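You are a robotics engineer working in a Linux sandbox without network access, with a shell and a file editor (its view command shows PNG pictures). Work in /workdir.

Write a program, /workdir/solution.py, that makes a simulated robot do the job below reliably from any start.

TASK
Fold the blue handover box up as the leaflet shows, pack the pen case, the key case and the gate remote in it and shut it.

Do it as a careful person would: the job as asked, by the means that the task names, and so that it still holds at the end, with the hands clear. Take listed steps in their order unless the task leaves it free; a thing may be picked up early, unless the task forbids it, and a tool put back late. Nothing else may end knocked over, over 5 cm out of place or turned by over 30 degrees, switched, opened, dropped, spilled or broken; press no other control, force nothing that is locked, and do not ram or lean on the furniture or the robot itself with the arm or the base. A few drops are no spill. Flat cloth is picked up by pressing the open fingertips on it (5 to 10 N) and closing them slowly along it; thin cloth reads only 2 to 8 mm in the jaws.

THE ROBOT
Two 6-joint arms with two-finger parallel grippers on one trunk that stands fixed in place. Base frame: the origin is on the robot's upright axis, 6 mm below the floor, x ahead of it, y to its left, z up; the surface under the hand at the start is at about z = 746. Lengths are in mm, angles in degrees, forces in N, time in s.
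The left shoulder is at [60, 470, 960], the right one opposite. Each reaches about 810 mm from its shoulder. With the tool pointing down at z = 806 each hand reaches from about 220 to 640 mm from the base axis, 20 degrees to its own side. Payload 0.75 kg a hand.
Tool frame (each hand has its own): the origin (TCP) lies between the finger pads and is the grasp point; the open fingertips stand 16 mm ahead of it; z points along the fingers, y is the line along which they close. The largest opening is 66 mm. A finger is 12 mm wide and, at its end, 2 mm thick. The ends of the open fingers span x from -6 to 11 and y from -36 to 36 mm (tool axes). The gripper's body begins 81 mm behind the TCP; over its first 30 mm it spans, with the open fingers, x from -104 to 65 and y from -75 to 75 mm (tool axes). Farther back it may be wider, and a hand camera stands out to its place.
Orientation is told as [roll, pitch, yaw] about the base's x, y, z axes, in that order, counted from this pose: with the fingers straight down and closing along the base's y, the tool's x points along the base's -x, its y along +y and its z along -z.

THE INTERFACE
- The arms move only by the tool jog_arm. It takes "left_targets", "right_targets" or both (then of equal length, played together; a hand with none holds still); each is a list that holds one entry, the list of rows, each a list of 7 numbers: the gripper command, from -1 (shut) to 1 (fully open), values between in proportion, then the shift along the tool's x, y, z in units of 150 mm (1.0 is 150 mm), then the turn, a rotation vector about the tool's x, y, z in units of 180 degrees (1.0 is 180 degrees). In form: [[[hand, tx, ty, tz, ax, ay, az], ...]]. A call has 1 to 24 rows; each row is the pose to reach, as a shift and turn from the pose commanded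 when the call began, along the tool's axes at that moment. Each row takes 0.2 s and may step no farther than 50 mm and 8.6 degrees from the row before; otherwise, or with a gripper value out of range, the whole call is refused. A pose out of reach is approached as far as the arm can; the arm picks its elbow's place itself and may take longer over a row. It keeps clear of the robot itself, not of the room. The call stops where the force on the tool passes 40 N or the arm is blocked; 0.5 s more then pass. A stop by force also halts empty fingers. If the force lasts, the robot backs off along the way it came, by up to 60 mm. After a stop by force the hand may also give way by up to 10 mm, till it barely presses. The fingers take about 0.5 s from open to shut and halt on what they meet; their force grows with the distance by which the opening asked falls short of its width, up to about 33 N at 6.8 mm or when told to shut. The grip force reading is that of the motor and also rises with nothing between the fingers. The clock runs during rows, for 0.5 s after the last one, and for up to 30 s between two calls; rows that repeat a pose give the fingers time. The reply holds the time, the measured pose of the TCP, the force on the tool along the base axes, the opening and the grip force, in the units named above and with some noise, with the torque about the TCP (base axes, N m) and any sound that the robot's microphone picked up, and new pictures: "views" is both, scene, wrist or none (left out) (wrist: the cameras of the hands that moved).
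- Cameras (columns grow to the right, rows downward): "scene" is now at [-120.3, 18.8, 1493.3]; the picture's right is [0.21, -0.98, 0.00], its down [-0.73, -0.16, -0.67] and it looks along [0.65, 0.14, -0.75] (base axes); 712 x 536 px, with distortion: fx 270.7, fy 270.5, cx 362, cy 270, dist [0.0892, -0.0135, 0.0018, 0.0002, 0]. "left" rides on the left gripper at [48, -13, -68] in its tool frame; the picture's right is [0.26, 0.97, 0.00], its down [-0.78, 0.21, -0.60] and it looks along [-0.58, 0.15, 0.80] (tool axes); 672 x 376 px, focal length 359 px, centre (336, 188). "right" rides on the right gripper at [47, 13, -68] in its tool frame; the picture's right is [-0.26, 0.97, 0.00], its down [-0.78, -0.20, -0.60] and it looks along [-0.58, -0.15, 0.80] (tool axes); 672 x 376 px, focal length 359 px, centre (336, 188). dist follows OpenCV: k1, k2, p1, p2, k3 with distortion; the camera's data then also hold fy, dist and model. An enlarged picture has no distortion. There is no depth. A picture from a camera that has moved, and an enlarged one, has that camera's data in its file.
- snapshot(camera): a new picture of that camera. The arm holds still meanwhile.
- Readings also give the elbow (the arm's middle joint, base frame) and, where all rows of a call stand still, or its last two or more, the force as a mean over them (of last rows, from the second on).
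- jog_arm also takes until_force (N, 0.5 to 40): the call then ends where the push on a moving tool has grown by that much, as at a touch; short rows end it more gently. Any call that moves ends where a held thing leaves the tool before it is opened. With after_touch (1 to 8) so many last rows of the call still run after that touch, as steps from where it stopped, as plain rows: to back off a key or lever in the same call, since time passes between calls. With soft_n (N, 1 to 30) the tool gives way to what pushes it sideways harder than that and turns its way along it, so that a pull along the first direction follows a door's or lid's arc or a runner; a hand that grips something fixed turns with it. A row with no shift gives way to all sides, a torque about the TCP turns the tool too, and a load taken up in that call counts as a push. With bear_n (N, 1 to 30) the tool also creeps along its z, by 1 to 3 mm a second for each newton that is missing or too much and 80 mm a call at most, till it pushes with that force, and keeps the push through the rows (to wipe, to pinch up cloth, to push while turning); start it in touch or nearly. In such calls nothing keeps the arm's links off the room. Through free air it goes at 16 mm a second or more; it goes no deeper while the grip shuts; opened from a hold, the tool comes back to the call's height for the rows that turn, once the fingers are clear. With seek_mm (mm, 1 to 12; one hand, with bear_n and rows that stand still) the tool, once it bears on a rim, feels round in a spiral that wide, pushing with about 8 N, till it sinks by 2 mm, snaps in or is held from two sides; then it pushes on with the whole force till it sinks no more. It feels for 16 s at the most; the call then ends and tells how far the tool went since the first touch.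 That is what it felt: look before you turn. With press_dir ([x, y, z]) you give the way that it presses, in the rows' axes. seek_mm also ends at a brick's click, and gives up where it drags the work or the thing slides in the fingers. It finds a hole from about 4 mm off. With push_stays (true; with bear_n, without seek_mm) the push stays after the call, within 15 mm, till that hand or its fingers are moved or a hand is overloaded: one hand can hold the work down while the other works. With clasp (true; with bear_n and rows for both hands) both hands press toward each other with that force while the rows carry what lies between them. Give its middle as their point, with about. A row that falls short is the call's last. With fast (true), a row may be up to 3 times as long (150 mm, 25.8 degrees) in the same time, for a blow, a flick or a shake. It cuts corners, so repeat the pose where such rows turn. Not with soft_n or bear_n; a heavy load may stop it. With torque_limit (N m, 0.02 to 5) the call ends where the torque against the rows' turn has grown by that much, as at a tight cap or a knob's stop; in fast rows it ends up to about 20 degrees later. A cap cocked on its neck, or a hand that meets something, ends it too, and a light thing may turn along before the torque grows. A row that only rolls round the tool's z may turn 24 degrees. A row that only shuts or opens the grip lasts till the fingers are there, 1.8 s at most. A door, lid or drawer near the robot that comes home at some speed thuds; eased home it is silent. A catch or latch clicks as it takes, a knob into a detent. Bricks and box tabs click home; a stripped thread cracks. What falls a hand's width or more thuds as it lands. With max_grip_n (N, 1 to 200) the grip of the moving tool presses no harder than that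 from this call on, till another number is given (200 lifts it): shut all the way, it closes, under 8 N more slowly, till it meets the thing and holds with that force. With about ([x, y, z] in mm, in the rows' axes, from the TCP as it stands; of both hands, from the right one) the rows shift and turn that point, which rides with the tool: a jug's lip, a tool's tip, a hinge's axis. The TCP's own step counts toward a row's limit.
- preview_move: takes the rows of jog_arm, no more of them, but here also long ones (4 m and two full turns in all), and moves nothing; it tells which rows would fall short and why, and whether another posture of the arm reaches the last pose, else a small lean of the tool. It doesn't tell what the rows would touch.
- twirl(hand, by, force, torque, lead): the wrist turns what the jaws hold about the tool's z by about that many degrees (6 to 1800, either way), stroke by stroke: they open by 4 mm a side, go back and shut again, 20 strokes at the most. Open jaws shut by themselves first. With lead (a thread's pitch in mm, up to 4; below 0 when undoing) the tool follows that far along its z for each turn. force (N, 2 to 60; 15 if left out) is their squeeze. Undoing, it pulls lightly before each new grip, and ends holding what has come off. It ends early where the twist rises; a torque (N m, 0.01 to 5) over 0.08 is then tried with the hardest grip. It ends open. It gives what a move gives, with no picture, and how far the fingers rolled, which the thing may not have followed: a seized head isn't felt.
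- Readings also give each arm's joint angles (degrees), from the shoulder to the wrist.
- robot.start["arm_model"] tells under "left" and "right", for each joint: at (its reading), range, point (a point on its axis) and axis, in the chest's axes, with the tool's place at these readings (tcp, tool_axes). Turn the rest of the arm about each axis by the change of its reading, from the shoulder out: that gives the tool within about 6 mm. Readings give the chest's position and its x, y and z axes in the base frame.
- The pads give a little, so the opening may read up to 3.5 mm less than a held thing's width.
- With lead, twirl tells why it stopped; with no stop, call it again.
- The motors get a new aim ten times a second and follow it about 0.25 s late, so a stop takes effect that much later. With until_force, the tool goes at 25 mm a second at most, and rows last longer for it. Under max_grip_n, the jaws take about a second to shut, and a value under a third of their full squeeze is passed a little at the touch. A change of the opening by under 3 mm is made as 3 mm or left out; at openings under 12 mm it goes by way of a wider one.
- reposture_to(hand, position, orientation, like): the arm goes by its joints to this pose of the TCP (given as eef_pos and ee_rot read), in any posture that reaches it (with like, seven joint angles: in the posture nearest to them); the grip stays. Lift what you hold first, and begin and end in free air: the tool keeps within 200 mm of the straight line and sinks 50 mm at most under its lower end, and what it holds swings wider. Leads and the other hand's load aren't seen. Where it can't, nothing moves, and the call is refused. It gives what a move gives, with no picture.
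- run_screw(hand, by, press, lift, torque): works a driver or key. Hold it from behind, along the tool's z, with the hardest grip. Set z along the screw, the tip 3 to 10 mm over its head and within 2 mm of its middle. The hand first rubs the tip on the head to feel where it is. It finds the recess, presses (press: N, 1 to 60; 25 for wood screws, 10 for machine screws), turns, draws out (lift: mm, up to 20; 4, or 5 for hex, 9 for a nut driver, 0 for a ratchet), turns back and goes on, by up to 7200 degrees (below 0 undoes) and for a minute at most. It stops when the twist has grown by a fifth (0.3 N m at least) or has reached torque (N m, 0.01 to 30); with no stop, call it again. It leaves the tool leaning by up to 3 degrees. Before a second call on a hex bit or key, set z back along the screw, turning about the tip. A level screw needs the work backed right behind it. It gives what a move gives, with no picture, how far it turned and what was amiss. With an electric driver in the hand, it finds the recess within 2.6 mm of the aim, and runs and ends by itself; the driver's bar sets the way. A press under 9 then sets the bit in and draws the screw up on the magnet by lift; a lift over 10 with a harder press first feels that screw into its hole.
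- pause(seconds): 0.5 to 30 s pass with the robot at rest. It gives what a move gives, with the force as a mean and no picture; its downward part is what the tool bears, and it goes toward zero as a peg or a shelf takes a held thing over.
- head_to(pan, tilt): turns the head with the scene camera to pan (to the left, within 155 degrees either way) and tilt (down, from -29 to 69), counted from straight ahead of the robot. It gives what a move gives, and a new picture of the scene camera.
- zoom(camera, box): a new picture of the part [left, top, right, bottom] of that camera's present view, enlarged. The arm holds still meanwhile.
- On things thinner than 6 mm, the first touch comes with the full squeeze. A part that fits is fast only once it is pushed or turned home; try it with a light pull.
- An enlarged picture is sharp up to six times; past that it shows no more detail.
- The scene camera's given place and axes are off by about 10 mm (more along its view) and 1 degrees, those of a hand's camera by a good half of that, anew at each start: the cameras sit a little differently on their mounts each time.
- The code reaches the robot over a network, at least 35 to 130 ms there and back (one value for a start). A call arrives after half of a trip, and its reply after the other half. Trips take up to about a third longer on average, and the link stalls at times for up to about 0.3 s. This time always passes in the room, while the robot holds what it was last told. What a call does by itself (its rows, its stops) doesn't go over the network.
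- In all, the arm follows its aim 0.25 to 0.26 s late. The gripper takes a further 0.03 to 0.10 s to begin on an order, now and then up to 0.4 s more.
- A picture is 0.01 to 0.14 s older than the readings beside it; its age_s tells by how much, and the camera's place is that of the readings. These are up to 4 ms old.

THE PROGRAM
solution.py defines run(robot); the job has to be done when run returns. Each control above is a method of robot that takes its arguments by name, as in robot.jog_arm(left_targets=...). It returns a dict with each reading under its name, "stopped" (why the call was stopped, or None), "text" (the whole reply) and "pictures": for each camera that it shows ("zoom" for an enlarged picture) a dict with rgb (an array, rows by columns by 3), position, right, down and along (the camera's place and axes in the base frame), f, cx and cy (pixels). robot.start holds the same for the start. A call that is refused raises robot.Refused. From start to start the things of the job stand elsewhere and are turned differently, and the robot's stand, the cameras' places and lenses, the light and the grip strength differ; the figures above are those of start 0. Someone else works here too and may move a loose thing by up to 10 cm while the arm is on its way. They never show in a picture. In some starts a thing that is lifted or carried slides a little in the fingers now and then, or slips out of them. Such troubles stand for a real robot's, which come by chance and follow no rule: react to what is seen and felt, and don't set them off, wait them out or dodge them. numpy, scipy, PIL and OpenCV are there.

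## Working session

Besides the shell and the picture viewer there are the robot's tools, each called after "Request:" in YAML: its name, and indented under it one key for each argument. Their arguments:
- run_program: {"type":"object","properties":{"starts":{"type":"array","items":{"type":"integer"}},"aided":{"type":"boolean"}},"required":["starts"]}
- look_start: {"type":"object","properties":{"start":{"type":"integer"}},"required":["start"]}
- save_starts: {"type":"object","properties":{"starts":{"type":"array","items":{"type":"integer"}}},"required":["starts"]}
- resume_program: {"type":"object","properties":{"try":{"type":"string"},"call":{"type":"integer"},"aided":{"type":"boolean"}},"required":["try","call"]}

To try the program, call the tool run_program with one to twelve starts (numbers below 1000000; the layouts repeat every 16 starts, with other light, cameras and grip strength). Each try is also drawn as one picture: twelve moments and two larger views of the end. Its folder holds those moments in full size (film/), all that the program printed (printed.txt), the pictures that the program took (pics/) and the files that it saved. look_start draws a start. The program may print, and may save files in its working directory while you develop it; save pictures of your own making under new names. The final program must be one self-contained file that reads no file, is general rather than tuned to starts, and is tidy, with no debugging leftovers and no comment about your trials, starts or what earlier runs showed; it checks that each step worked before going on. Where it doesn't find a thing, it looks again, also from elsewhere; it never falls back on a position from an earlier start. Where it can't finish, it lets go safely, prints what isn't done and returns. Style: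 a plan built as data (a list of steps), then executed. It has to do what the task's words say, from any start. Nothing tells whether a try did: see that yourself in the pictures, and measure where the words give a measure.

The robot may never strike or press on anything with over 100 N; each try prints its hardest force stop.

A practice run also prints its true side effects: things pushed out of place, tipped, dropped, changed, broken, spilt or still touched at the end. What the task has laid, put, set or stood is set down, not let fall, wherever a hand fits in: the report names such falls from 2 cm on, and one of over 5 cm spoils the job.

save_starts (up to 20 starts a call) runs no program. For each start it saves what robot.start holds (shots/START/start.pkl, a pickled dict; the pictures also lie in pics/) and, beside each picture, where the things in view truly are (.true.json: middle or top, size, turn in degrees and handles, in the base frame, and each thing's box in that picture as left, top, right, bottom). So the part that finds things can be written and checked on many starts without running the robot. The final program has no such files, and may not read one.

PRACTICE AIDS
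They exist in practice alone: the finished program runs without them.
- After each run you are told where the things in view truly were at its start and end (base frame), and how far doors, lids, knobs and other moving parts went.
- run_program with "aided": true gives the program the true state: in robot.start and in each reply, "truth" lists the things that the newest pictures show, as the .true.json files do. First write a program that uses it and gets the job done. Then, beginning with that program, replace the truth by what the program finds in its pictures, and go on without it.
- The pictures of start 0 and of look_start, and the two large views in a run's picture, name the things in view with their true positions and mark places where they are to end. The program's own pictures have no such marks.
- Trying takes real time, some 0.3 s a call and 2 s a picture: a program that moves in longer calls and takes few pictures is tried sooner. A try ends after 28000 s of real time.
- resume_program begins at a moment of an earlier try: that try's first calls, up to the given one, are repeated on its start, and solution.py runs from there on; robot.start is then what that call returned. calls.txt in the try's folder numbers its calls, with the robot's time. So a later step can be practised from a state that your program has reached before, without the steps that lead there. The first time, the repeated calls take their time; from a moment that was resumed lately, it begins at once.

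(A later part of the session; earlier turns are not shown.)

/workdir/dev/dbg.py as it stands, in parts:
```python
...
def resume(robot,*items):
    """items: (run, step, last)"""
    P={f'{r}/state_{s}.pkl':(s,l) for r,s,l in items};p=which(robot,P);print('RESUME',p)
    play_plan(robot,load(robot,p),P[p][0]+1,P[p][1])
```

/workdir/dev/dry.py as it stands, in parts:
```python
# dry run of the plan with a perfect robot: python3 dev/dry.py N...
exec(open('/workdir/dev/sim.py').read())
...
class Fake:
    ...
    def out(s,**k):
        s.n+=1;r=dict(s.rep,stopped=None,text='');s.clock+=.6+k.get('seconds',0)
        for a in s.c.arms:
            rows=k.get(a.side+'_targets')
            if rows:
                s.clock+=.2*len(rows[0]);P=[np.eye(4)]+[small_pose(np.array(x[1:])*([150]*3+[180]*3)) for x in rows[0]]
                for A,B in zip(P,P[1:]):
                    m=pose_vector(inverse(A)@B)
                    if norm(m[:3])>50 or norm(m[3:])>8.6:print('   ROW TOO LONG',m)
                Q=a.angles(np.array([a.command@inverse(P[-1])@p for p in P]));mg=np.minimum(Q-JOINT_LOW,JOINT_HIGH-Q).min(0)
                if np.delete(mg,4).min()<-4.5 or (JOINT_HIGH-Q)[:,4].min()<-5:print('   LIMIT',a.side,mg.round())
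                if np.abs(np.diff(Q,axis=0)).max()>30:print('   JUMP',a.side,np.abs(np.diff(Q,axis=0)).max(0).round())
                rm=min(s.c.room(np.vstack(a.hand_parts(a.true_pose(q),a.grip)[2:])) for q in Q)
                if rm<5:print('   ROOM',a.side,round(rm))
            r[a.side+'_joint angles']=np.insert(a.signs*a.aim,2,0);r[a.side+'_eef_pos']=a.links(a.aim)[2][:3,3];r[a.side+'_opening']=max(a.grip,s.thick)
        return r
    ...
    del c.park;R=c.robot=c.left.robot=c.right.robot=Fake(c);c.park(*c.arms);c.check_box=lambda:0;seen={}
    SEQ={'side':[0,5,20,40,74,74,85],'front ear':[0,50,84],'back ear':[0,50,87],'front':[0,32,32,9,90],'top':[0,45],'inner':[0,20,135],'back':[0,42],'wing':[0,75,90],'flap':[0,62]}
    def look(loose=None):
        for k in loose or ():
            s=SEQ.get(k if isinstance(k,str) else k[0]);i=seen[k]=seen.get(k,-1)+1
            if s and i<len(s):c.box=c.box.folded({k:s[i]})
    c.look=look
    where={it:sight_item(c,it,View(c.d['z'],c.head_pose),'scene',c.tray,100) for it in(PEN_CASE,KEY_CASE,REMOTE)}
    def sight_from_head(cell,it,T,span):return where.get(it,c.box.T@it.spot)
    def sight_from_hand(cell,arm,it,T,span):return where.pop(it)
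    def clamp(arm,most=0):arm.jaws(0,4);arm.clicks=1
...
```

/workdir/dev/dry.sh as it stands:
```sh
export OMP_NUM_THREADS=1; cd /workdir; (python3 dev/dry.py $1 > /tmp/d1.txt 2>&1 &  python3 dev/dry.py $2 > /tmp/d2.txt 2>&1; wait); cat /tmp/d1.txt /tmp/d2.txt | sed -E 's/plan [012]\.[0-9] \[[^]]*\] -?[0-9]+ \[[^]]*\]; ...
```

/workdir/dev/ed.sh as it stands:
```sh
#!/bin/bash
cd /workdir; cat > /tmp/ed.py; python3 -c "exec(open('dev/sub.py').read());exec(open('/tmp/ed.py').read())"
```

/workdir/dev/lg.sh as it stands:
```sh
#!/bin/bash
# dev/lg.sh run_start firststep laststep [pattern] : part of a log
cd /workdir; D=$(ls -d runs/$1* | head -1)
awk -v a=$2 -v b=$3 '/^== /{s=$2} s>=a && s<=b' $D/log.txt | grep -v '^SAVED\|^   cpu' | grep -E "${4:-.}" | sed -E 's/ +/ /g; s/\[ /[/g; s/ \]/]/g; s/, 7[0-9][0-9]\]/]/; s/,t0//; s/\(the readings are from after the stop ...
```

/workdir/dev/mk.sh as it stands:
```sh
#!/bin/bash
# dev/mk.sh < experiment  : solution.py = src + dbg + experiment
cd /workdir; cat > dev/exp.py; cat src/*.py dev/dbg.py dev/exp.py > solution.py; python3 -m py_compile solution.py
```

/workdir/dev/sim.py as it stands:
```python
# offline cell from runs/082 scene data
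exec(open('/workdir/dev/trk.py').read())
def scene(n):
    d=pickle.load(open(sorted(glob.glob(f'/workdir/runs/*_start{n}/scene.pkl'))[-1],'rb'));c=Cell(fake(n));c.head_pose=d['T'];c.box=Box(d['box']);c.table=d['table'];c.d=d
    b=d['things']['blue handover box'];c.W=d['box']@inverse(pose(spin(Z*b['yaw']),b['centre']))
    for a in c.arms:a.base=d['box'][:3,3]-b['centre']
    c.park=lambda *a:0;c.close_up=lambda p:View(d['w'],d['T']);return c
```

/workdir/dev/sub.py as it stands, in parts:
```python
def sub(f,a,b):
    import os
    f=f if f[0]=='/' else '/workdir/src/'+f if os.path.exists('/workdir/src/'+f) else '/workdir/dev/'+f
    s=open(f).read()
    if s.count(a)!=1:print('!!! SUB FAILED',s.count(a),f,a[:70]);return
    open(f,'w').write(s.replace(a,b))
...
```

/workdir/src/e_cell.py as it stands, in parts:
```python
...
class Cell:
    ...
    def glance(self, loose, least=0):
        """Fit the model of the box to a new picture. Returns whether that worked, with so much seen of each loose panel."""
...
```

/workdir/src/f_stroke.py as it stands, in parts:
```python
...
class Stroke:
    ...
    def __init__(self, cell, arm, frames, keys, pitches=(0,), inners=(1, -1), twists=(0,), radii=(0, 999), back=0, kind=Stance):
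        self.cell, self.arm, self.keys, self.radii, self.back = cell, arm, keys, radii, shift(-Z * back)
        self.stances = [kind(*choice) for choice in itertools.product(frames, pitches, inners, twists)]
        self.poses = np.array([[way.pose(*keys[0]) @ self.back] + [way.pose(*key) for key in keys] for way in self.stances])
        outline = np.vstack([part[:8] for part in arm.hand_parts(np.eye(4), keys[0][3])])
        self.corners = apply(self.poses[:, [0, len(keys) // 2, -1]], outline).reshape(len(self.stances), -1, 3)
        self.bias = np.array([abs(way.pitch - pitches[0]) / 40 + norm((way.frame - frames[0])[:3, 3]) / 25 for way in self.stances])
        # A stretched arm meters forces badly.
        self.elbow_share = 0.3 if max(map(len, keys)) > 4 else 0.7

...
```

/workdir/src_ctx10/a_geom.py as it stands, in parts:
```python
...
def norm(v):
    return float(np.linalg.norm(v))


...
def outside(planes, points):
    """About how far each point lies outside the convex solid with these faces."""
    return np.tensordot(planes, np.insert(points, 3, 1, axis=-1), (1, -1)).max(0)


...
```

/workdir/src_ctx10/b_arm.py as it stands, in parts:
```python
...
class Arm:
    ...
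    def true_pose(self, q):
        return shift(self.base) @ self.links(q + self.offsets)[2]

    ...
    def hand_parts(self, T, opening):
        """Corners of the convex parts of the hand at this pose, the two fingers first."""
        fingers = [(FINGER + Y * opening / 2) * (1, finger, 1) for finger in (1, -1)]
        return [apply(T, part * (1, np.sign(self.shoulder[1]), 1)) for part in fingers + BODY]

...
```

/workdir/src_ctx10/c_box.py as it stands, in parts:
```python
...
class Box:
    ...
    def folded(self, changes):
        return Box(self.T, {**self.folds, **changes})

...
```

```bash
cd /workdir && python3 - <<'E'
s=open('dev/dry.py').read()
s=s.replace("'wing':[0,75,90]","'wing':[0,88]").replace("        for k in loose or ():\n","        for k in loose or ():\n            if k=='flap' and loose[k][1]<50:continue\n")
s=s.replace("    c.look=look\n","    c.look=look\n    def glance(loose):c.box=c.box.folded({'back':90,'lid':70})\n    c.glance=glance\n")
s=s.replace("sight_from_hand(cell,arm,it,T,span)","sight_from_hand(cell,arm,it,T,span,share)")
open('dev/dry.py','w').write(s)
E
time bash dev/dry.sh "0 6" "3 7"; bash dev/mk.sh <<'E'
@experiment
def run(robot):
  resume(robot,('086_start0',20,25))
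E
```

```text
##### 0 [459. 181.] -7 tray [ 466. -174.]
4 raise_side 0s dip -2.5 -2.5   dip -2.5 -2.5  stroke left 0 1 0 0.2; dip 0.0 -0.0  stroke left 0 1 0 0.2
6 raise_side 2s dip -2.5 -2.5   dip -2.5 -2.5  stroke left 0 -1 0 0.0; dip -0.0 0.0  stroke left 0 -1 0 0.0
8 turn_ear_in 0s ear plan 21 92 40 11.4; ear plan 71 142 40 8.2
9 turn_ear_in 1s ear plan 21 96 40 9.6; ear plan 71 146 45 6.6
10 turn_ear_in 2s ear plan 21 96 40 11.1; ear plan 71 146 45 8.5
11 turn_ear_in 1s ear plan 21 92 40 9.8; ear plan 71 142 40 10.6
25 shut_lid 1s ROOM right -7
calls 392 clock 1118
##### 6 [448. 215.] 17 tray [405. -97.]
4 raise_side 0s dip -2.5 -2.5   dip -2.5 -2.5  stroke left 0 1 0 0.0; dip 0.0 -0.0  stroke left 0 1 0 0.0
6 raise_side 1s dip -2.5 -2.5   dip -2.5 -2.5  stroke left 0 -1 0 0.0; dip -0.0 0.0  stroke left 0 -1 0 0.0
14 lock_front 6s plan 22.4 [388. 140.] 7 [0.0, 0.0, 20.1, 1.2]; TROUBLE the right hand cannot get at the box
17 raise_back 1s stroke right -40 1 0 2.4
21 pack 2s transfer -27 -1 8.8 left 20
22 pack 1s transfer -14 1 0.4 left 0
23 pack 2s transfer 40 -1 5.4 left 0
25 shut_lid 1s stroke right 0 1 0 1.5; ROOM right -15
calls 372 clock 1042
##### 3 [361. 154.] 25 tray [ 375. -201.]
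4 raise_side 1s dip -2.5 -2.5   dip -2.5 -2.5  stroke left 0 1 0 0.0; dip 0.0 -0.0  stroke left 0 1 0 0.0
6 raise_side 2s dip -2.5 -2.5   dip -2.5 -2.5  stroke left 0 -1 0 0.0; dip -0.0 0.0  stroke left 0 -1 0 0.0
25 shut_lid 2s ROOM right -6
calls 404 clock 1136
##### 7 [406.  28.] 1 tray [ 397. -315.]
4 raise_side 1s dip -2.5 -2.5   dip -2.5 -2.5  stroke left 0 -1 0 0.1; dip 0.0 -0.0  stroke left 0 -1 0 0.1
5 overbend_side 2s ROOM left -6; ROOM left -5
6 raise_side 2s dip -2.5 -2.5   dip -2.5 -2.5  stroke left 0 -1 0 0.0; dip -0.0 0.0  stroke left 0 -1 0 0.0
calls 424 clock 1189
real	0m53.376s
user	1m24.893s
sys	0m12.908s
```

```bash
cd /workdir && bash dev/ed.sh <<'E'
sub('f_stroke.py','self.elbow_share = 0.3 if max(map(len, keys)) > 4 else 0.7','self.elbow_share = 0.3 if max(norm(key[4:]) for key in keys) > 8 else 0.7')
E
python3 - <<'E'
s=open('/workdir/dev/dry.py').read()
s=s.replace("""                if rm<5:print('   ROOM',a.side,round(rm))""","""                if rm<5:print('   ROOM',a.side,round(rm),min(s.c.obstacles,key=lambda k:min(outside(s.c.obstacles[k],np.vstack(a.hand_parts(a.true_pose(q),a.grip)[2:])).min() for q in Q)),round(norm(a.wrench[:3])))""")
open('/workdir/dev/dry.py','w').write(s)
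E
sed -i 's/| grep -vE/| sed -E "s#dip -?[0-9.]+ -?[0-9.]+ *##g; s#stroke left 0 -?1 0 0\\.[0-9];? ?##g; s#ear plan[^;]*;?##g" | grep -vE/' dev/dry.sh; bash dev/dry.sh "6 1 2 4 5" "7 8 9 10 11"; bash dev/mk.sh <<'E'
@experiment
def run(robot):
  resume(robot,('086_start0',20,25))
E
```

```text
##### 6 [448. 215.] 17 tray [405. -97.]
14 lock_front 6s plan 22.4 [388. 140.] 7 [0.0, 0.0, 20.1, 1.2]; TROUBLE the right hand cannot get at the box
17 raise_back 1s stroke right -40 1 0 2.4
21 pack 2s transfer -27 -1 8.8 left 20
22 pack 1s transfer -14 1 0.4 left 0
23 pack 2s transfer 40 -1 5.4 left 0
25 shut_lid 1s stroke right 0 1 0 1.5; ROOM right -15 tray 18; ROOM right -15 tray 0
calls 372 clock 1042
##### 1 [517. 209.] -28 tray [324. -82.]
4 raise_side 1s stroke left 0 1 0 1.4; stroke left 0 1 0 1.2; stroke left 0 1 0 1.1
14 lock_front 3s plan 5.4 [472. 104.] 22 [0.0, 0.0, 3.0, 0.4]; stroke right -25 1 0 3.0; ROOM right -1 tray 14; ROOM right -10 tray 20; ROOM right -3 tray 13
18 fold_wing 1s ROOM left -12 plate 0
21 pack 2s transfer -14 -1 7.6 left 20
22 pack 1s transfer 0 1 0.0 left 0
23 pack 1s transfer 14 1 2.2 left -11
25 shut_lid 1s ROOM right -1 tray 18; ROOM right -1 tray 0
calls 386 clock 1090
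##### 2 [401. 182.] 13 tray [ 342. -160.]
21 pack 3s ; ROOM right -2 plate 3; ROOM right -2 plate 0; ROOM right 1 plate 0
25 shut_lid 1s ROOM right -12 tray 18; ROOM right -12 tray 0
calls 367 clock 1057
##### 4 [438.  76.] -2 tray [ 382. -262.]
5 overbend_side 2s ROOM left -3 plate 0; ROOM left -3 plate 8
25 shut_lid 2s ROOM right 2 tray 18; ROOM right 2 tray 0
calls 409 clock 1143
##### 5 [399. 270.] 8 tray [341. -96.]
14 lock_front 4s plan 4.1 [369. 165.] 38 [0.0, 0.4, 1.6, 0.9]; stroke right -33 1 0 1.6
21 pack 2s transfer -27 -1 2.9 left 11
22 pack 1s transfer -14 1 0.4 left 0
23 pack 1s transfer 40 -1 1.9 left 0
25 shut_lid 1s ROOM right -15 tray 18; ROOM right -15 tray 0
calls 389 clock 1104
##### 7 [406.  28.] 1 tray [ 397. -315.]
5 overbend_side 2s ROOM left -6 plate 0; ROOM left -5 plate 0; ROOM left -5 plate 8
calls 424 clock 1189
##### 8 [453. 254.] -169 tray [ 536. -169.]
13 raise_front 2s plan 3.1 [423. 224.] 11 [0.0, 0.0]
21 pack 2s plan 3.7 [423.  59.] 51 [0.0, 2.9]; transfer 27 1 2.9 right 11
25 shut_lid 1s ROOM right -10 tray 18; ROOM right -10 tray 0
calls 392 clock 1137
##### 9 [386. 170.] 14 tray [ 388. -194.]
25 shut_lid 2s ROOM right -13 tray 18; ROOM right -13 tray 0
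calls 394 clock 1138
##### 10 [416. 190.] 50 tray [ 530. -136.]
21 pack 3s plan 13.6 [431.  40.] 20 [0.0, 12.9]; transfer -14 1 12.9 right 20
25 shut_lid 1s stroke right 0 -1 0 1.5; ROOM right -15 tray 18; ROOM right -15 tray 0
calls 367 clock 1066
##### 11 [482. 101.] 6 tray [ 476. -246.]
25 shut_lid 1s ROOM right -4 tray 18; ROOM right -4 tray 0
calls 389 clock 1110
```

Request:
resume_program:
  try: "086_start0"
  call: 561
  aided: true

```text
start 0: the program ran to its end; ended at 1653 s after 194 calls; force stops 0; side effects: none; picture: runs/087_start0/film.png
truly, at the start (base frame, mm): blue handover box middle [463.0, 194.0, 748.0], turned -6.0 degrees; pen case middle [538.0, -149.0, 761.0], turned -81.0 degrees; blue handover box inside top [464.0, 196.0, 749.0], turned -6.0 degrees; key case middle [408.0, -139.0, 761.0], turned -78.0 degrees; gate remote middle [477.0, -176.0, 760.0], turned -90.0 degrees; blue handover box left front ear middle [333.0, 103.0, 748.0], turned to -0.0 degrees (shut 90.0, open 0.0); blue handover box left side middle [344.0, 207.0, 748.0], turned to 0.0 degrees (shut 90.0, open 0.0); handover goods tray middle [475.0, -156.0, 751.0], turned -83.0 degrees; blue handover box front wall middle [452.0, 90.0, 748.0], turned to -0.0 degrees (shut 90.0, open 0.0); blue handover box wall top middle [449.0, 61.0, 748.0], turned to -0.0 degrees (shut 90.0, open 0.0); blue handover box left back ear middle [356.0, 311.0, 748.0], turned to 0.0 degrees (shut 90.0, open 0.0); blue handover box inner wall middle [446.0, 33.0, 748.0], turned to -0.0 degrees (shut 90.0, open 0.0); blue handover box back wall middle [475.0, 298.0, 748.0], turned to -0.0 degrees (shut 90.0, open 0.0); blue handover box right front ear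 middle [571.0, 77.0, 748.0], turned to -0.0 degrees (shut 90.0, open 0.0); blue handover box right side middle [582.0, 181.0, 748.0], turned to 0.0 degrees (shut 90.0, open 0.0); blue handover box left lid wing middle [377.0, 412.0, 748.0], turned to 0.0 degrees (shut 90.0, open 0.0)
truly, at the end (base frame, mm): blue handover box middle [448.0, -11.0, 755.0], turned 21.0 degrees; pen case middle [431.0, 46.0, 761.0], turned -159.0 degrees; blue handover box inside top [447.0, -9.0, 756.0], turned 21.0 degrees; key case middle [411.0, -1.0, 764.0], turned -159.0 degrees; gate remote middle [488.0, 29.0, 763.0], turned -159.0 degrees
truly, parts that move: blue handover box left front ear turns from 90 (shut) to 0 (open) degrees: -0 at the start, -0 to 90.9 on the way, 89.6 at the end; blue handover box left side turns from 90 (shut) to 0 (open) degrees: 0 at the start, 0 to 89.2 on the way, 86.2 at the end; blue handover box front wall turns from 90 (shut) to 0 (open) degrees: -0 at the start, -0 to 90.7 on the way, 89.5 at the end; blue handover box wall top turns from 90 (shut) to 0 (open) degrees: -0 at the start, -0 to 90.7 on the way, 80.9 at the end; blue handover box left back ear turns from 90 (shut) to 0 (open) degrees: 0 at the start, 0 to 96.8 on the way, 86 at the end; blue handover box inner wall turns from 90 (shut) to 0 (open) degrees: -0 at the start, -0 to 99.2 on the way, 54.7 at the end; blue handover box back wall turns from 90 (shut) to 0 (open) degrees: -0 at the start, -0 to 90.7 on the way, 46.2 at the end; blue handover box right front ear turns from 90 (shut) to 0 (open) degrees: -0 at the start, -0 to 90.9 on the way, 85.9 at the end
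```

```bash
cd /workdir && BOX=1 dev/lg.sh 087_start0 25 25 | cut -c1-220 | head -150
```

```text
== 25 shut the lid
[663] look 601/691 [423. 36.] 28 B=31.8 lid=1.3(-0.7)
 plan 0.8 [408. 96.] 8 [0.0, 0.0, 0.0]
 stroke right -30 1 0 0.0
[674] clamp tip [-6.2 -75.9 17.3] F [-4.9 -2. 1.4] w 8.2 33.4 box[428, 48],29 
[679] look 509/598 [407. 99.] 9 T=90.0(84.4)
 stroke right 0 -1 0 0.0
[684] steadied tip [0.4 -72.6 53.1] F [2.6 4.1 21.6] w 0.0 26.3 box[412, 112],9 T=87.7 I=91.5
 stroke left 0 -1 0 0.0
[693] raised tip [0.2 28.2 76.5] F [-3.8 3.1 3.4] w 0.0 24.9 box[411, 111],9 RB=90.0 T=90.7 I=88.5 B=90.5 lid=64.7
[696] look 141/267 [416. 66.] 13 B=86.0(82.3) lid=47.6(52.5)
[699] look FAILED 108/294 [417. 82.] 12 B=93.7(90.5) lid=74.0(69.1)
[699] spanned tip [1.4 25.9 73.2] F [0.4 2. 6.9] w 66.0 0.0 box[423, 61],9,t6 LB=90.0 T=89.4 I=89.8 lid=69.1
[701] look 177/303 [424. 55.] 12 B=86.7(90.5) lid=73.2(69.1)
[701] spanned tip [-2.6 37.7 73.] F [-1.3 4. 12.2] w 66.0 0.1 box[424, 60],8,t6 
[705] pushed 36.6 tip [15. -78.4 83.4] F [-8.5 -14.1 3.7] w 0.0 27.1 box[448, 52],11,t12 T=79.8 I=99.2 lid=70.5 flap=55.4
[706] pushed 36.2 tip [19.7 -76.3 83.1] F [-9.1 -15.9 3.6] w 0.0 26.5 box[451, 55],12,t12 RF=90.6
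[707] pushed 35.9 tip [26. -74.1 82.7] F [-10.5 -17.6 3.2] w 0.0 27.2 box[455, 58],13,t11 flap=57.2
[708] pushed 35.4 tip [30.4 -72.2 82.8] F [-10.8 -19.1 3.7] w 0.0 26.9 box[458, 60],15,t11 LF=90.9
[709] pushed 35.0 tip [34.4 -70.6 82.7] F [-10.2 -21.2 2.8] w 0.0 27.1 box[460, 63],16,t11 lid=69.4 flap=58.8
[712] lowered tip [42.6 -68.1 79.9] F [0.3 -17.7 4.] w 0.0 26.8 box[465, 67],18,t10 LB=94.1 RB=94.2 F=90.7 lid=68.5 flap=61.4
[714] lowered tip [43. -69.7 71.6] F [3.9 -17. 1.9] w 0.0 26.8 box[465, 69],18,t7 flap=63.5
[716] lowered tip [42.6 -71.7 61.] F [4.4 -15.1 -0.7] w 0.0 27.1 box[464, 71],18,t3 LB=95.6 RB=95.7 T=80.7 lid=66.7 flap=66.5
[719] pressed tip [7.9 39.5 65.1] F [-5.5 15. 26.2] w 66.0 0.0 box[451, 50],11,t7 LF=89.6 RF=89.6 F=89.5 I=98.2 lid=69.1 flap=57.6
[725] look FAILED 71/317 [413. 55.] 23 L=85.0 B=87.0 lid=102.0
[726] look FAILED 72/317 [413. 55.] 24 L=85.0 B=87.0 lid=102.0
[728] look FAILED 200/715 [459. -49.] 24 L=85.2 R=85.4 B=51.7 lid=14.7
While trying to shut the lid: the box does not look as it should
[729] trouble tip [96.2 604. 299.9] F [0.6 -0.2 -2.9] w 66.0 0.1 box[448, -11],21,t5 L~86.2 R~86.6 RF~85.9 LB~86.0 RB~86.2 I~54.7 B~46.2 lid~38.1 flap~56.4
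[730] look FAILED 200/715 [459. -49.] 24 L=85.2 R=85.4 B=51.6 lid=14.8
[731] look FAILED 201/716 [459. -49.] 24 L=85.2 R=85.4 B=51.6 lid=14.7
[733] look FAILED 201/715 [459. -49.] 24 L=85.2 R=85.4 B=51.9 lid=14.6
While trying to shut the lid: the box does not look as it should
[734] trouble tip [65.5 597.1 299.9] F [0.6 -0.1 -2.9] w 66.0 0.1 box[448, -11],21,t5 
[735] look FAILED 202/715 [459. -49.] 24 L=85.2 R=85.4 B=51.8 lid=14.6
[736] look FAILED 202/715 [459. -49.] 24 L=85.2 R=85.4 B=51.8 lid=14.5
[738] look FAILED 201/715 [459. -49.] 24 L=85.2 R=85.4 B=51.9 lid=14.5
While trying to shut the lid: the box does not look as it should
[739] trouble tip [65.5 597.1 299.9] F [0.6 -0.1 -2.9] w 66.0 0.1 box[448, -11],21,t5 
[740] look FAILED 202/715 [459. -49.] 24 L=85.2 R=85.4 B=51.8 lid=14.6
[741] look FAILED 203/716 [459. -49.] 24 L=85.2 R=85.4 B=51.8 lid=14.6
[743] look FAILED 202/715 [459. -49.] 24 L=85.2 R=85.4 B=51.8 lid=14.7
While trying to shut the lid: the box does not look as it should
[744] trouble tip [65.5 597.1 299.9] F [0.6 -0.1 -2.9] w 66.0 0.1 box[448, -11],21,t5 
[745] look FAILED 199/715 [459. -49.] 24 L=85.2 R=85.4 B=51.7 lid=14.7
[746] look FAILED 200/715 [459. -49.] 24 L=85.2 R=85.4 B=51.7 lid=14.7
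[748] look FAILED 203/715 [459. -49.] 24 L=85.2 R=85.4 B=51.9 lid=14.6
While trying to shut the lid: the box does not look as it should
[749] trouble tip [65.5 597.1 299.9] F [0.6 -0.1 -2.9] w 66.0 0.1 box[448, -11],21,t5 
[750] look FAILED 204/715 [459. -49.] 24 L=85.2 R=85.4 B=51.8 lid=14.5
[751] look FAILED 200/715 [459. -49.] 24 L=85.2 R=85.4 B=51.8 lid=14.6
[753] look FAILED 201/715 [459. -49.] 24 L=85.2 R=85.4 B=51.8 lid=14.6
While trying to shut the lid: the box does not look as it should
[754] trouble tip [65.5 597.1 299.9] F [0.6 -0.1 -2.9] w 66.0 0.1 box[448, -11],21,t5 
NOT DONE
```

```bash
cd /workdir && wc -l src/*.py && cat src/h_pack.py
```

```text
  132 src/a_geom.py
  334 src/b_arm.py
  151 src/c_box.py
  275 src/d_vision.py
  223 src/e_cell.py
  260 src/f_stroke.py
  334 src/g_fold.py
  254 src/h_pack.py
   72 src/i_run.py
 2035 total


# ---------------------------------------------------------------- packing

class Item:
    """A thing to pack. Its frame lies under its middle, with x across it and y along it."""

    def __init__(self, name, width, length, height, corner, spot, coloured):
        self.name, self.width, self.coloured = name, width, coloured
        core = block(*np.outer(vec(width - 1, length - 1, height) / 2 - corner, (-1, 1)))
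        self.solid = rounded(core, corner) + Z * height / 2
        self.spot = pose(spin(Z * 90), (*spot, CARD / 2))

    def fit(self, view, white, T, span, turns, cell, share):
        """Score and pose of the best match within span of a pose, turned from it by one of turns."""
        votes = 2.0 * binary_fill_holes(self.coloured(*view.colours(white))) - 1
        return outline_fit(view, votes, [self.solid], T[:3, 3], span, cell, heading(T[:, 0]) + np.array(turns), 12, share)


PEN_CASE = Item("pen case", 36, 135, 20, 2, (0, 29), lambda hue, sat, light: (hue > -25) & (hue < 10) & (sat > 0.15))
KEY_CASE = Item("key case", 38, 74, 20, 6, (-41, -24), lambda hue, sat, light: (hue > 10) & (hue < 22) & (sat > 0.35))
REMOTE = Item("gate remote", 36, 66, 18, 5, (43, -24), lambda hue, sat, light: (sat < 0.25) & (light < 0.62))


def resting(cell, T):
    """This pose set down on what is under it: the box's floor, the tray or the table."""
    in_box = (np.abs(apply(inverse(cell.box.T), T[:3, 3])[:2]) < (SIDE_X, WALL_Y)).all()
    on_tray = outside(cell.obstacles["tray"], T[:3, 3]) < 0
    return shift(Z * (cell.table + (CARD if in_box else TRAY_FLOOR * on_tray) - T[2, 3])) @ T


def sight_item(cell, item, view, camera, T, span, share=1.0):
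    """Pose of an item of which a picture shows this share within span of this pose, or None."""
    T = item.fit(view, cell.white[camera], resting(cell, T), span, range(-90, 90, 5), 2.5, share)[1]
    score, T = item.fit(view, cell.white[camera], resting(cell, T), 10, range(-5, 6), 1.0, share)
    sighted(cell, item, view, camera, score, T)  #DEV
    return resting(cell, T) if score > 0.55 else None


def sight_from_head(cell, item, T, span):
    view = cell.close_up(T[:3, 3] + block(*[(-span - 60, span + 60)] * 2, (0, 25)))
    return sight_item(cell, item, view, "scene", T, span)


def sight_from_hand(cell, arm, item, T, span, share=1.0):
    view = cell.hand_view(arm)
    view.hide([finger[:12] for finger in arm.hand_parts(arm.tool, arm.opening)[:2]])
    return sight_item(cell, item, view, arm.side, T, span, share)


def sightings(cell, item):
    """Looks for an item, one after the other: in the box, on the tray, all round them, then with a hand's camera."""
    yield sight_from_head(cell, item, cell.box.T, 75)
    yield sight_from_head(cell, item, cell.tray, 100)
    between = blend(cell.tray, cell.box.T, 0.3)
    yield sight_from_head(cell, item, between, 300)
    for centre in (cell.tray, cell.box.T):
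        for T in survey_poses(cell, cell.right, centre[:3, 3])[:2]:
            cell.go(cell.right, T, OPEN, 90)
            yield sight_from_hand(cell, cell.right, item, centre, 200)


def find_item(cell, item):
    cell.park(*cell.arms)
    cell.look()
    for T in sightings(cell, item):
        if T is not None:
            return T
    raise Trouble(f"the {item.name} was not found")


def handling(cell, arm, item, frame, roll, pitch, inner):
    """Stroke down to an item that lies in this frame, and up again."""
    wide = item.width + 12
    tilted = frame @ pose(spin(Y * roll), (0, 0, 6 + abs(roll) / 7))
    stroke = Stroke(cell, arm, [tilted], [(wide / 2, z, 0, wide) for z in (64, 0, 64)], (pitch,), (inner,))
    card, T = cell.box.raised_points(), cell.box.T @ stroke.poses[0, 2]
    room = min(np.vstack(arm.hand_parts(T, wide)[2:])[:, 2].min() - cell.table - 25, arm.clearance(card, T))
    stroke.bias += 3 * max(0, -arm.clearance(card, T, item.width)) + shortfall(room) + abs(roll) / 12 + abs(pitch) / 80
    return stroke


class Transfer:
    """The ways in which either hand can take an item, by its long sides, from a pose to its spot in the box."""

    def __init__(self, cell, item, T):
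        self.cell, self.item, self.T, self.ways = cell, item, T, []
        for arm, *lean in itertools.product(cell.arms, (0, 11, -11, 20, -20), (0, 14, -14, 27, -27, 40, -40), (1, -1)):
            strain = handling(cell, arm, item, inverse(cell.box.T) @ T, *lean).strains(cell.box.T[None]).min()
            for spot in (item.spot, item.spot @ pose(spin(Z * 180))) if strain < 12 else ():
                putting = handling(cell, arm, item, spot, *lean)
                putting.bias += strain
                if putting.bias < 15:
                    self.ways.append((putting, spot))
        if not self.ways:
            raise Trouble(f"the {item.name} lies out of reach")

    def strains(self, places):
        return np.hstack([putting.strains(places) for putting, _ in self.ways])

    def check_held(self, arm):
        if abs(arm.opening - self.item.width) > 8:
            raise Trouble(f"the {self.item.name} is not in the hand")

    def pick(self, arm, grip):
        cell, item = self.cell, self.item
        cell.go(arm, shift(Z * 30) @ self.T @ grip, item.width + 20, 45)
        arm.settle()
        seen = sight_from_hand(cell, arm, item, self.T, 10, 0.4)
        miss = np.full(3, np.inf) if seen is None else (inverse(self.T) @ seen)[:3, 3]
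        if norm(miss) > 14:
            raise Trouble(f"the {item.name} was moved")
        down = self.T @ shift(X * miss[0]) @ grip
        arm.follow([Goal(shift(Z * height) @ down, arm.grip) for height in (22, 0)], pace=5)
        arm.settle(2, 2)
        arm.jaws(0, 6, max_grip_n=22)
        note(cell, 'picked', arm)  #DEV
        arm.move(shift(Z * 15) @ down)
        self.check_held(arm)

    def put(self, arm, down):
        self.cell.go(arm, shift(Z * 60) @ down, 0, 66)
        arm.settle()
        self.check_held(arm)
        arm.follow([Goal(shift(Z * 8) @ down, 0), Goal(shift(Z * 3) @ down, 0), Goal(down, 0), Goal(down, 0, -3 * Z)])
        note(self.cell, 'put', arm)  #DEV
        arm.follow([Goal(down, 0)] + [Goal(down, self.item.width + 10)] * 3)
        arm.move(shift(Z * 60) @ down)

    def make(self):
        putting, spot = self.ways[self.strains(self.cell.box.T[None]).argmin()]
        print('  transfer', putting.stances[0].pitch, putting.stances[0].inner, self.strains(self.cell.box.T[None]).min().round(1), putting.arm.side, round(np.degrees(np.arcsin(putting.stances[0].frame[2, 0]))))  #DEV
        self.pick(putting.arm, inverse(spot) @ putting.poses[0, 2])
        self.put(putting.arm, self.cell.box.T @ putting.poses[0, 2])


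def pack(cell, *items):
    for item in items:
        for _ in range(6):
            T = find_item(cell, item)
            miss = inverse(cell.box.T @ item.spot) @ T
            if np.abs(miss[:2, 3]).max() < 9 and abs(wrap(heading(miss[:, 0]), 180)) < 9:
                break
            transfer = Transfer(cell, item, T)
            if not place_for(cell, front_grip(cell), transfer, bearable=3):
                transfer.make()
        else:
            raise Trouble(f"the {item.name} does not lie in its place")


# ---------------------------------------------------------------- shutting

def behind_lid(back, lid, reach, roll=-45, opening=0, press=0):
    """Key with a fingertip on the outside of the lid, this far from its hinge, for these angles of back wall and lid."""
    x, z = WALL_H * vec(-cos(back), sin(back)) + astride(back + lid, reach, -CARD)[:2]
    return x, z, roll, opening, press


def spanning(lid, press=3):
    """Key with one fingertip on the lid, which stands at this angle, and the other against the back wall."""
    return 55, 51.6 + 55 * cos(lid) / sin(lid), -32, OPEN, press


LOW_HAND = -62
STEADYING = [(8, 72, LOW_HAND, 0), (8, 58, LOW_HAND, 0), (8, 53, LOW_HAND, 0), (8, 53, LOW_HAND, 0, 18)]
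SPANNING = [(53, 76, -20, 0, 3), (54, 73, -15, 0, 3), (54, 73, -15, OPEN, 3), spanning(70)]
# The push that bends the flap straight down, counted from its crease, and the room that it leaves between the hands.
PUSHING = np.array([(x, z, LOW_HAND, 0, 0, push) for x, z, push in ((-42, -14, 0), (-19, -14, 1), (-11, -20, 3), (-2, -22, 4))])
TUCKED_GAP = 143.0
HALF_SHUT = {"back": (84, 93), "lid": (45, 81)}


def span_hinge(cell, way):
    """Hold the lid nearly down with one finger and back the box with the other. Returns the stance in the room."""
    arm, keys, lower = cell.left, SPANNING, 0.0
    cell.glance(HALF_SHUT)
    for _ in range(3):
        stance = way.moved(shift(-Z * lower) @ cell.box.T)
        arm.follow(stance.path(*keys, spacing=4))
        cell.glance(HALF_SHUT)
        note(cell, 'spanned', arm, stance.inner)  #DEV
        short = 160 - cell.box.folds["back"] - cell.box.folds["lid"]
        if short < 3:
            return stance
        keys, lower = SPANNING[-1:] * 2, lower + min(short, 6)
    raise Trouble("the lid does not come down")


def tuck_flap(cell, front, rear):
    """Push the flap in against the left hand, and take it down into the box with both hands."""
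    left, right = cell.arms
    x, _, z = (inverse(front.frame) @ cell.box.T @ cell.box.crease("flap"))[:3, 3]
    keys = PUSHING + (x, max(z, 81), 0, 0, 0, 0)
    right.move(front.pose(*keys[0]))
    right.settle()
    right.follow(front.path(*keys))
    key = keys[-1]
    for _ in range(5):
        slack = (left.tip(-rear.inner) - right.tip()) @ cell.box.T[:3, 1] - TUCKED_GAP
        note(cell, f'pushed {slack:.1f}', right)  #DEV
        if abs(slack) < 2:
            break
        key[0] += np.clip(1.5 * slack, -6, 8)
        right.follow(front.path(key, key), pace=3)
    for lid, key in zip((73, 76, 80), np.linspace(key, (key[0] - 5, 57, *key[2:]), 4)[1:]):
        right.follow(front.path(key, key), pace=3)
        left.follow(rear.path(spanning(lid - 3), spanning(lid), spacing=1.5))
        note(cell, 'lowered', right)  #DEV
    right.ease(0.5, 0)
    right.withdraw(45)


def swing_lid_shut(cell):
    """The right hand keeps the box from sliding while the left brings the lid over; then it tucks the flap in."""
    left, right = cell.arms
    back, lid = cell.box.folds["back"] - 14, min(60, cell.box.folds["lid"])
    # A lid that is creased already is pushed near its hinge, or the wings would jam on the back ears.
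    upright = (90, lid, 124 - 1.6 * max(0, lid), -45, 0, 0)
    raising = [behind_lid(*key) for key in ((back, lid, 190), *np.linspace((back, *upright[1:]), upright, 7),
                                            *np.linspace(upright, (90, 65, 58, -20, 0, 3), 8)[1:])]
    at_lid = Stroke(cell, left, [cell.box.crease("back")], raising + SPANNING + [spanning(90)], (0, 10, -10))
    at_flap = Stroke(cell, right, [cell.box.crease("front")], STEADYING + [(-35, 85, LOW_HAND, 0)], (0, -10, 10, -20, -30))
    place_for(cell, front_grip(cell), at_lid, at_flap)
    front, rear = at_flap.easiest(), at_lid.easiest()
    if back + cell.box.folds["lid"] < 138:
        right.follow(at_flap.begin(front).path(*STEADYING))
        note(cell, 'steadied', right)  #DEV
        left.follow(at_lid.begin(rear).path(*raising, spacing=5))
        note(cell, 'raised', left)  #DEV
        right.unload()
        right.withdraw(45)
    else:
        approach(cell, right, cell.box.T @ at_flap.poses[front, -1], 0)
        approach(cell, left, cell.box.T @ at_lid.poses[rear, len(raising)], 0)
    rear = span_hinge(cell, at_lid.stances[rear])
    tuck_flap(cell, at_flap.stances[front].moved(cell.box.T), rear)
    left.follow(rear.path(spanning(80), spanning(90), spacing=2))
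    if rear.tip(left)[2] < 60:
        left.follow(rear.path(spanning(90), spanning(90, 16)))
        left.hold(10)
    note(cell, 'pressed', left, rear.inner)  #DEV
    left.unload()
    left.withdraw(60)
    cell.park(right, left)


def shut_lid(cell):
    for _ in range(4):
        cell.look({"back": (21, 99), "lid": (-6, 105)})
        if cell.box.folds["back"] + cell.box.folds["lid"] > 174:
            return
        swing_lid_shut(cell)
        cell.box = cell.box.folded({"back": 88, "lid": 92})
    raise Trouble("the lid does not stay shut")
```

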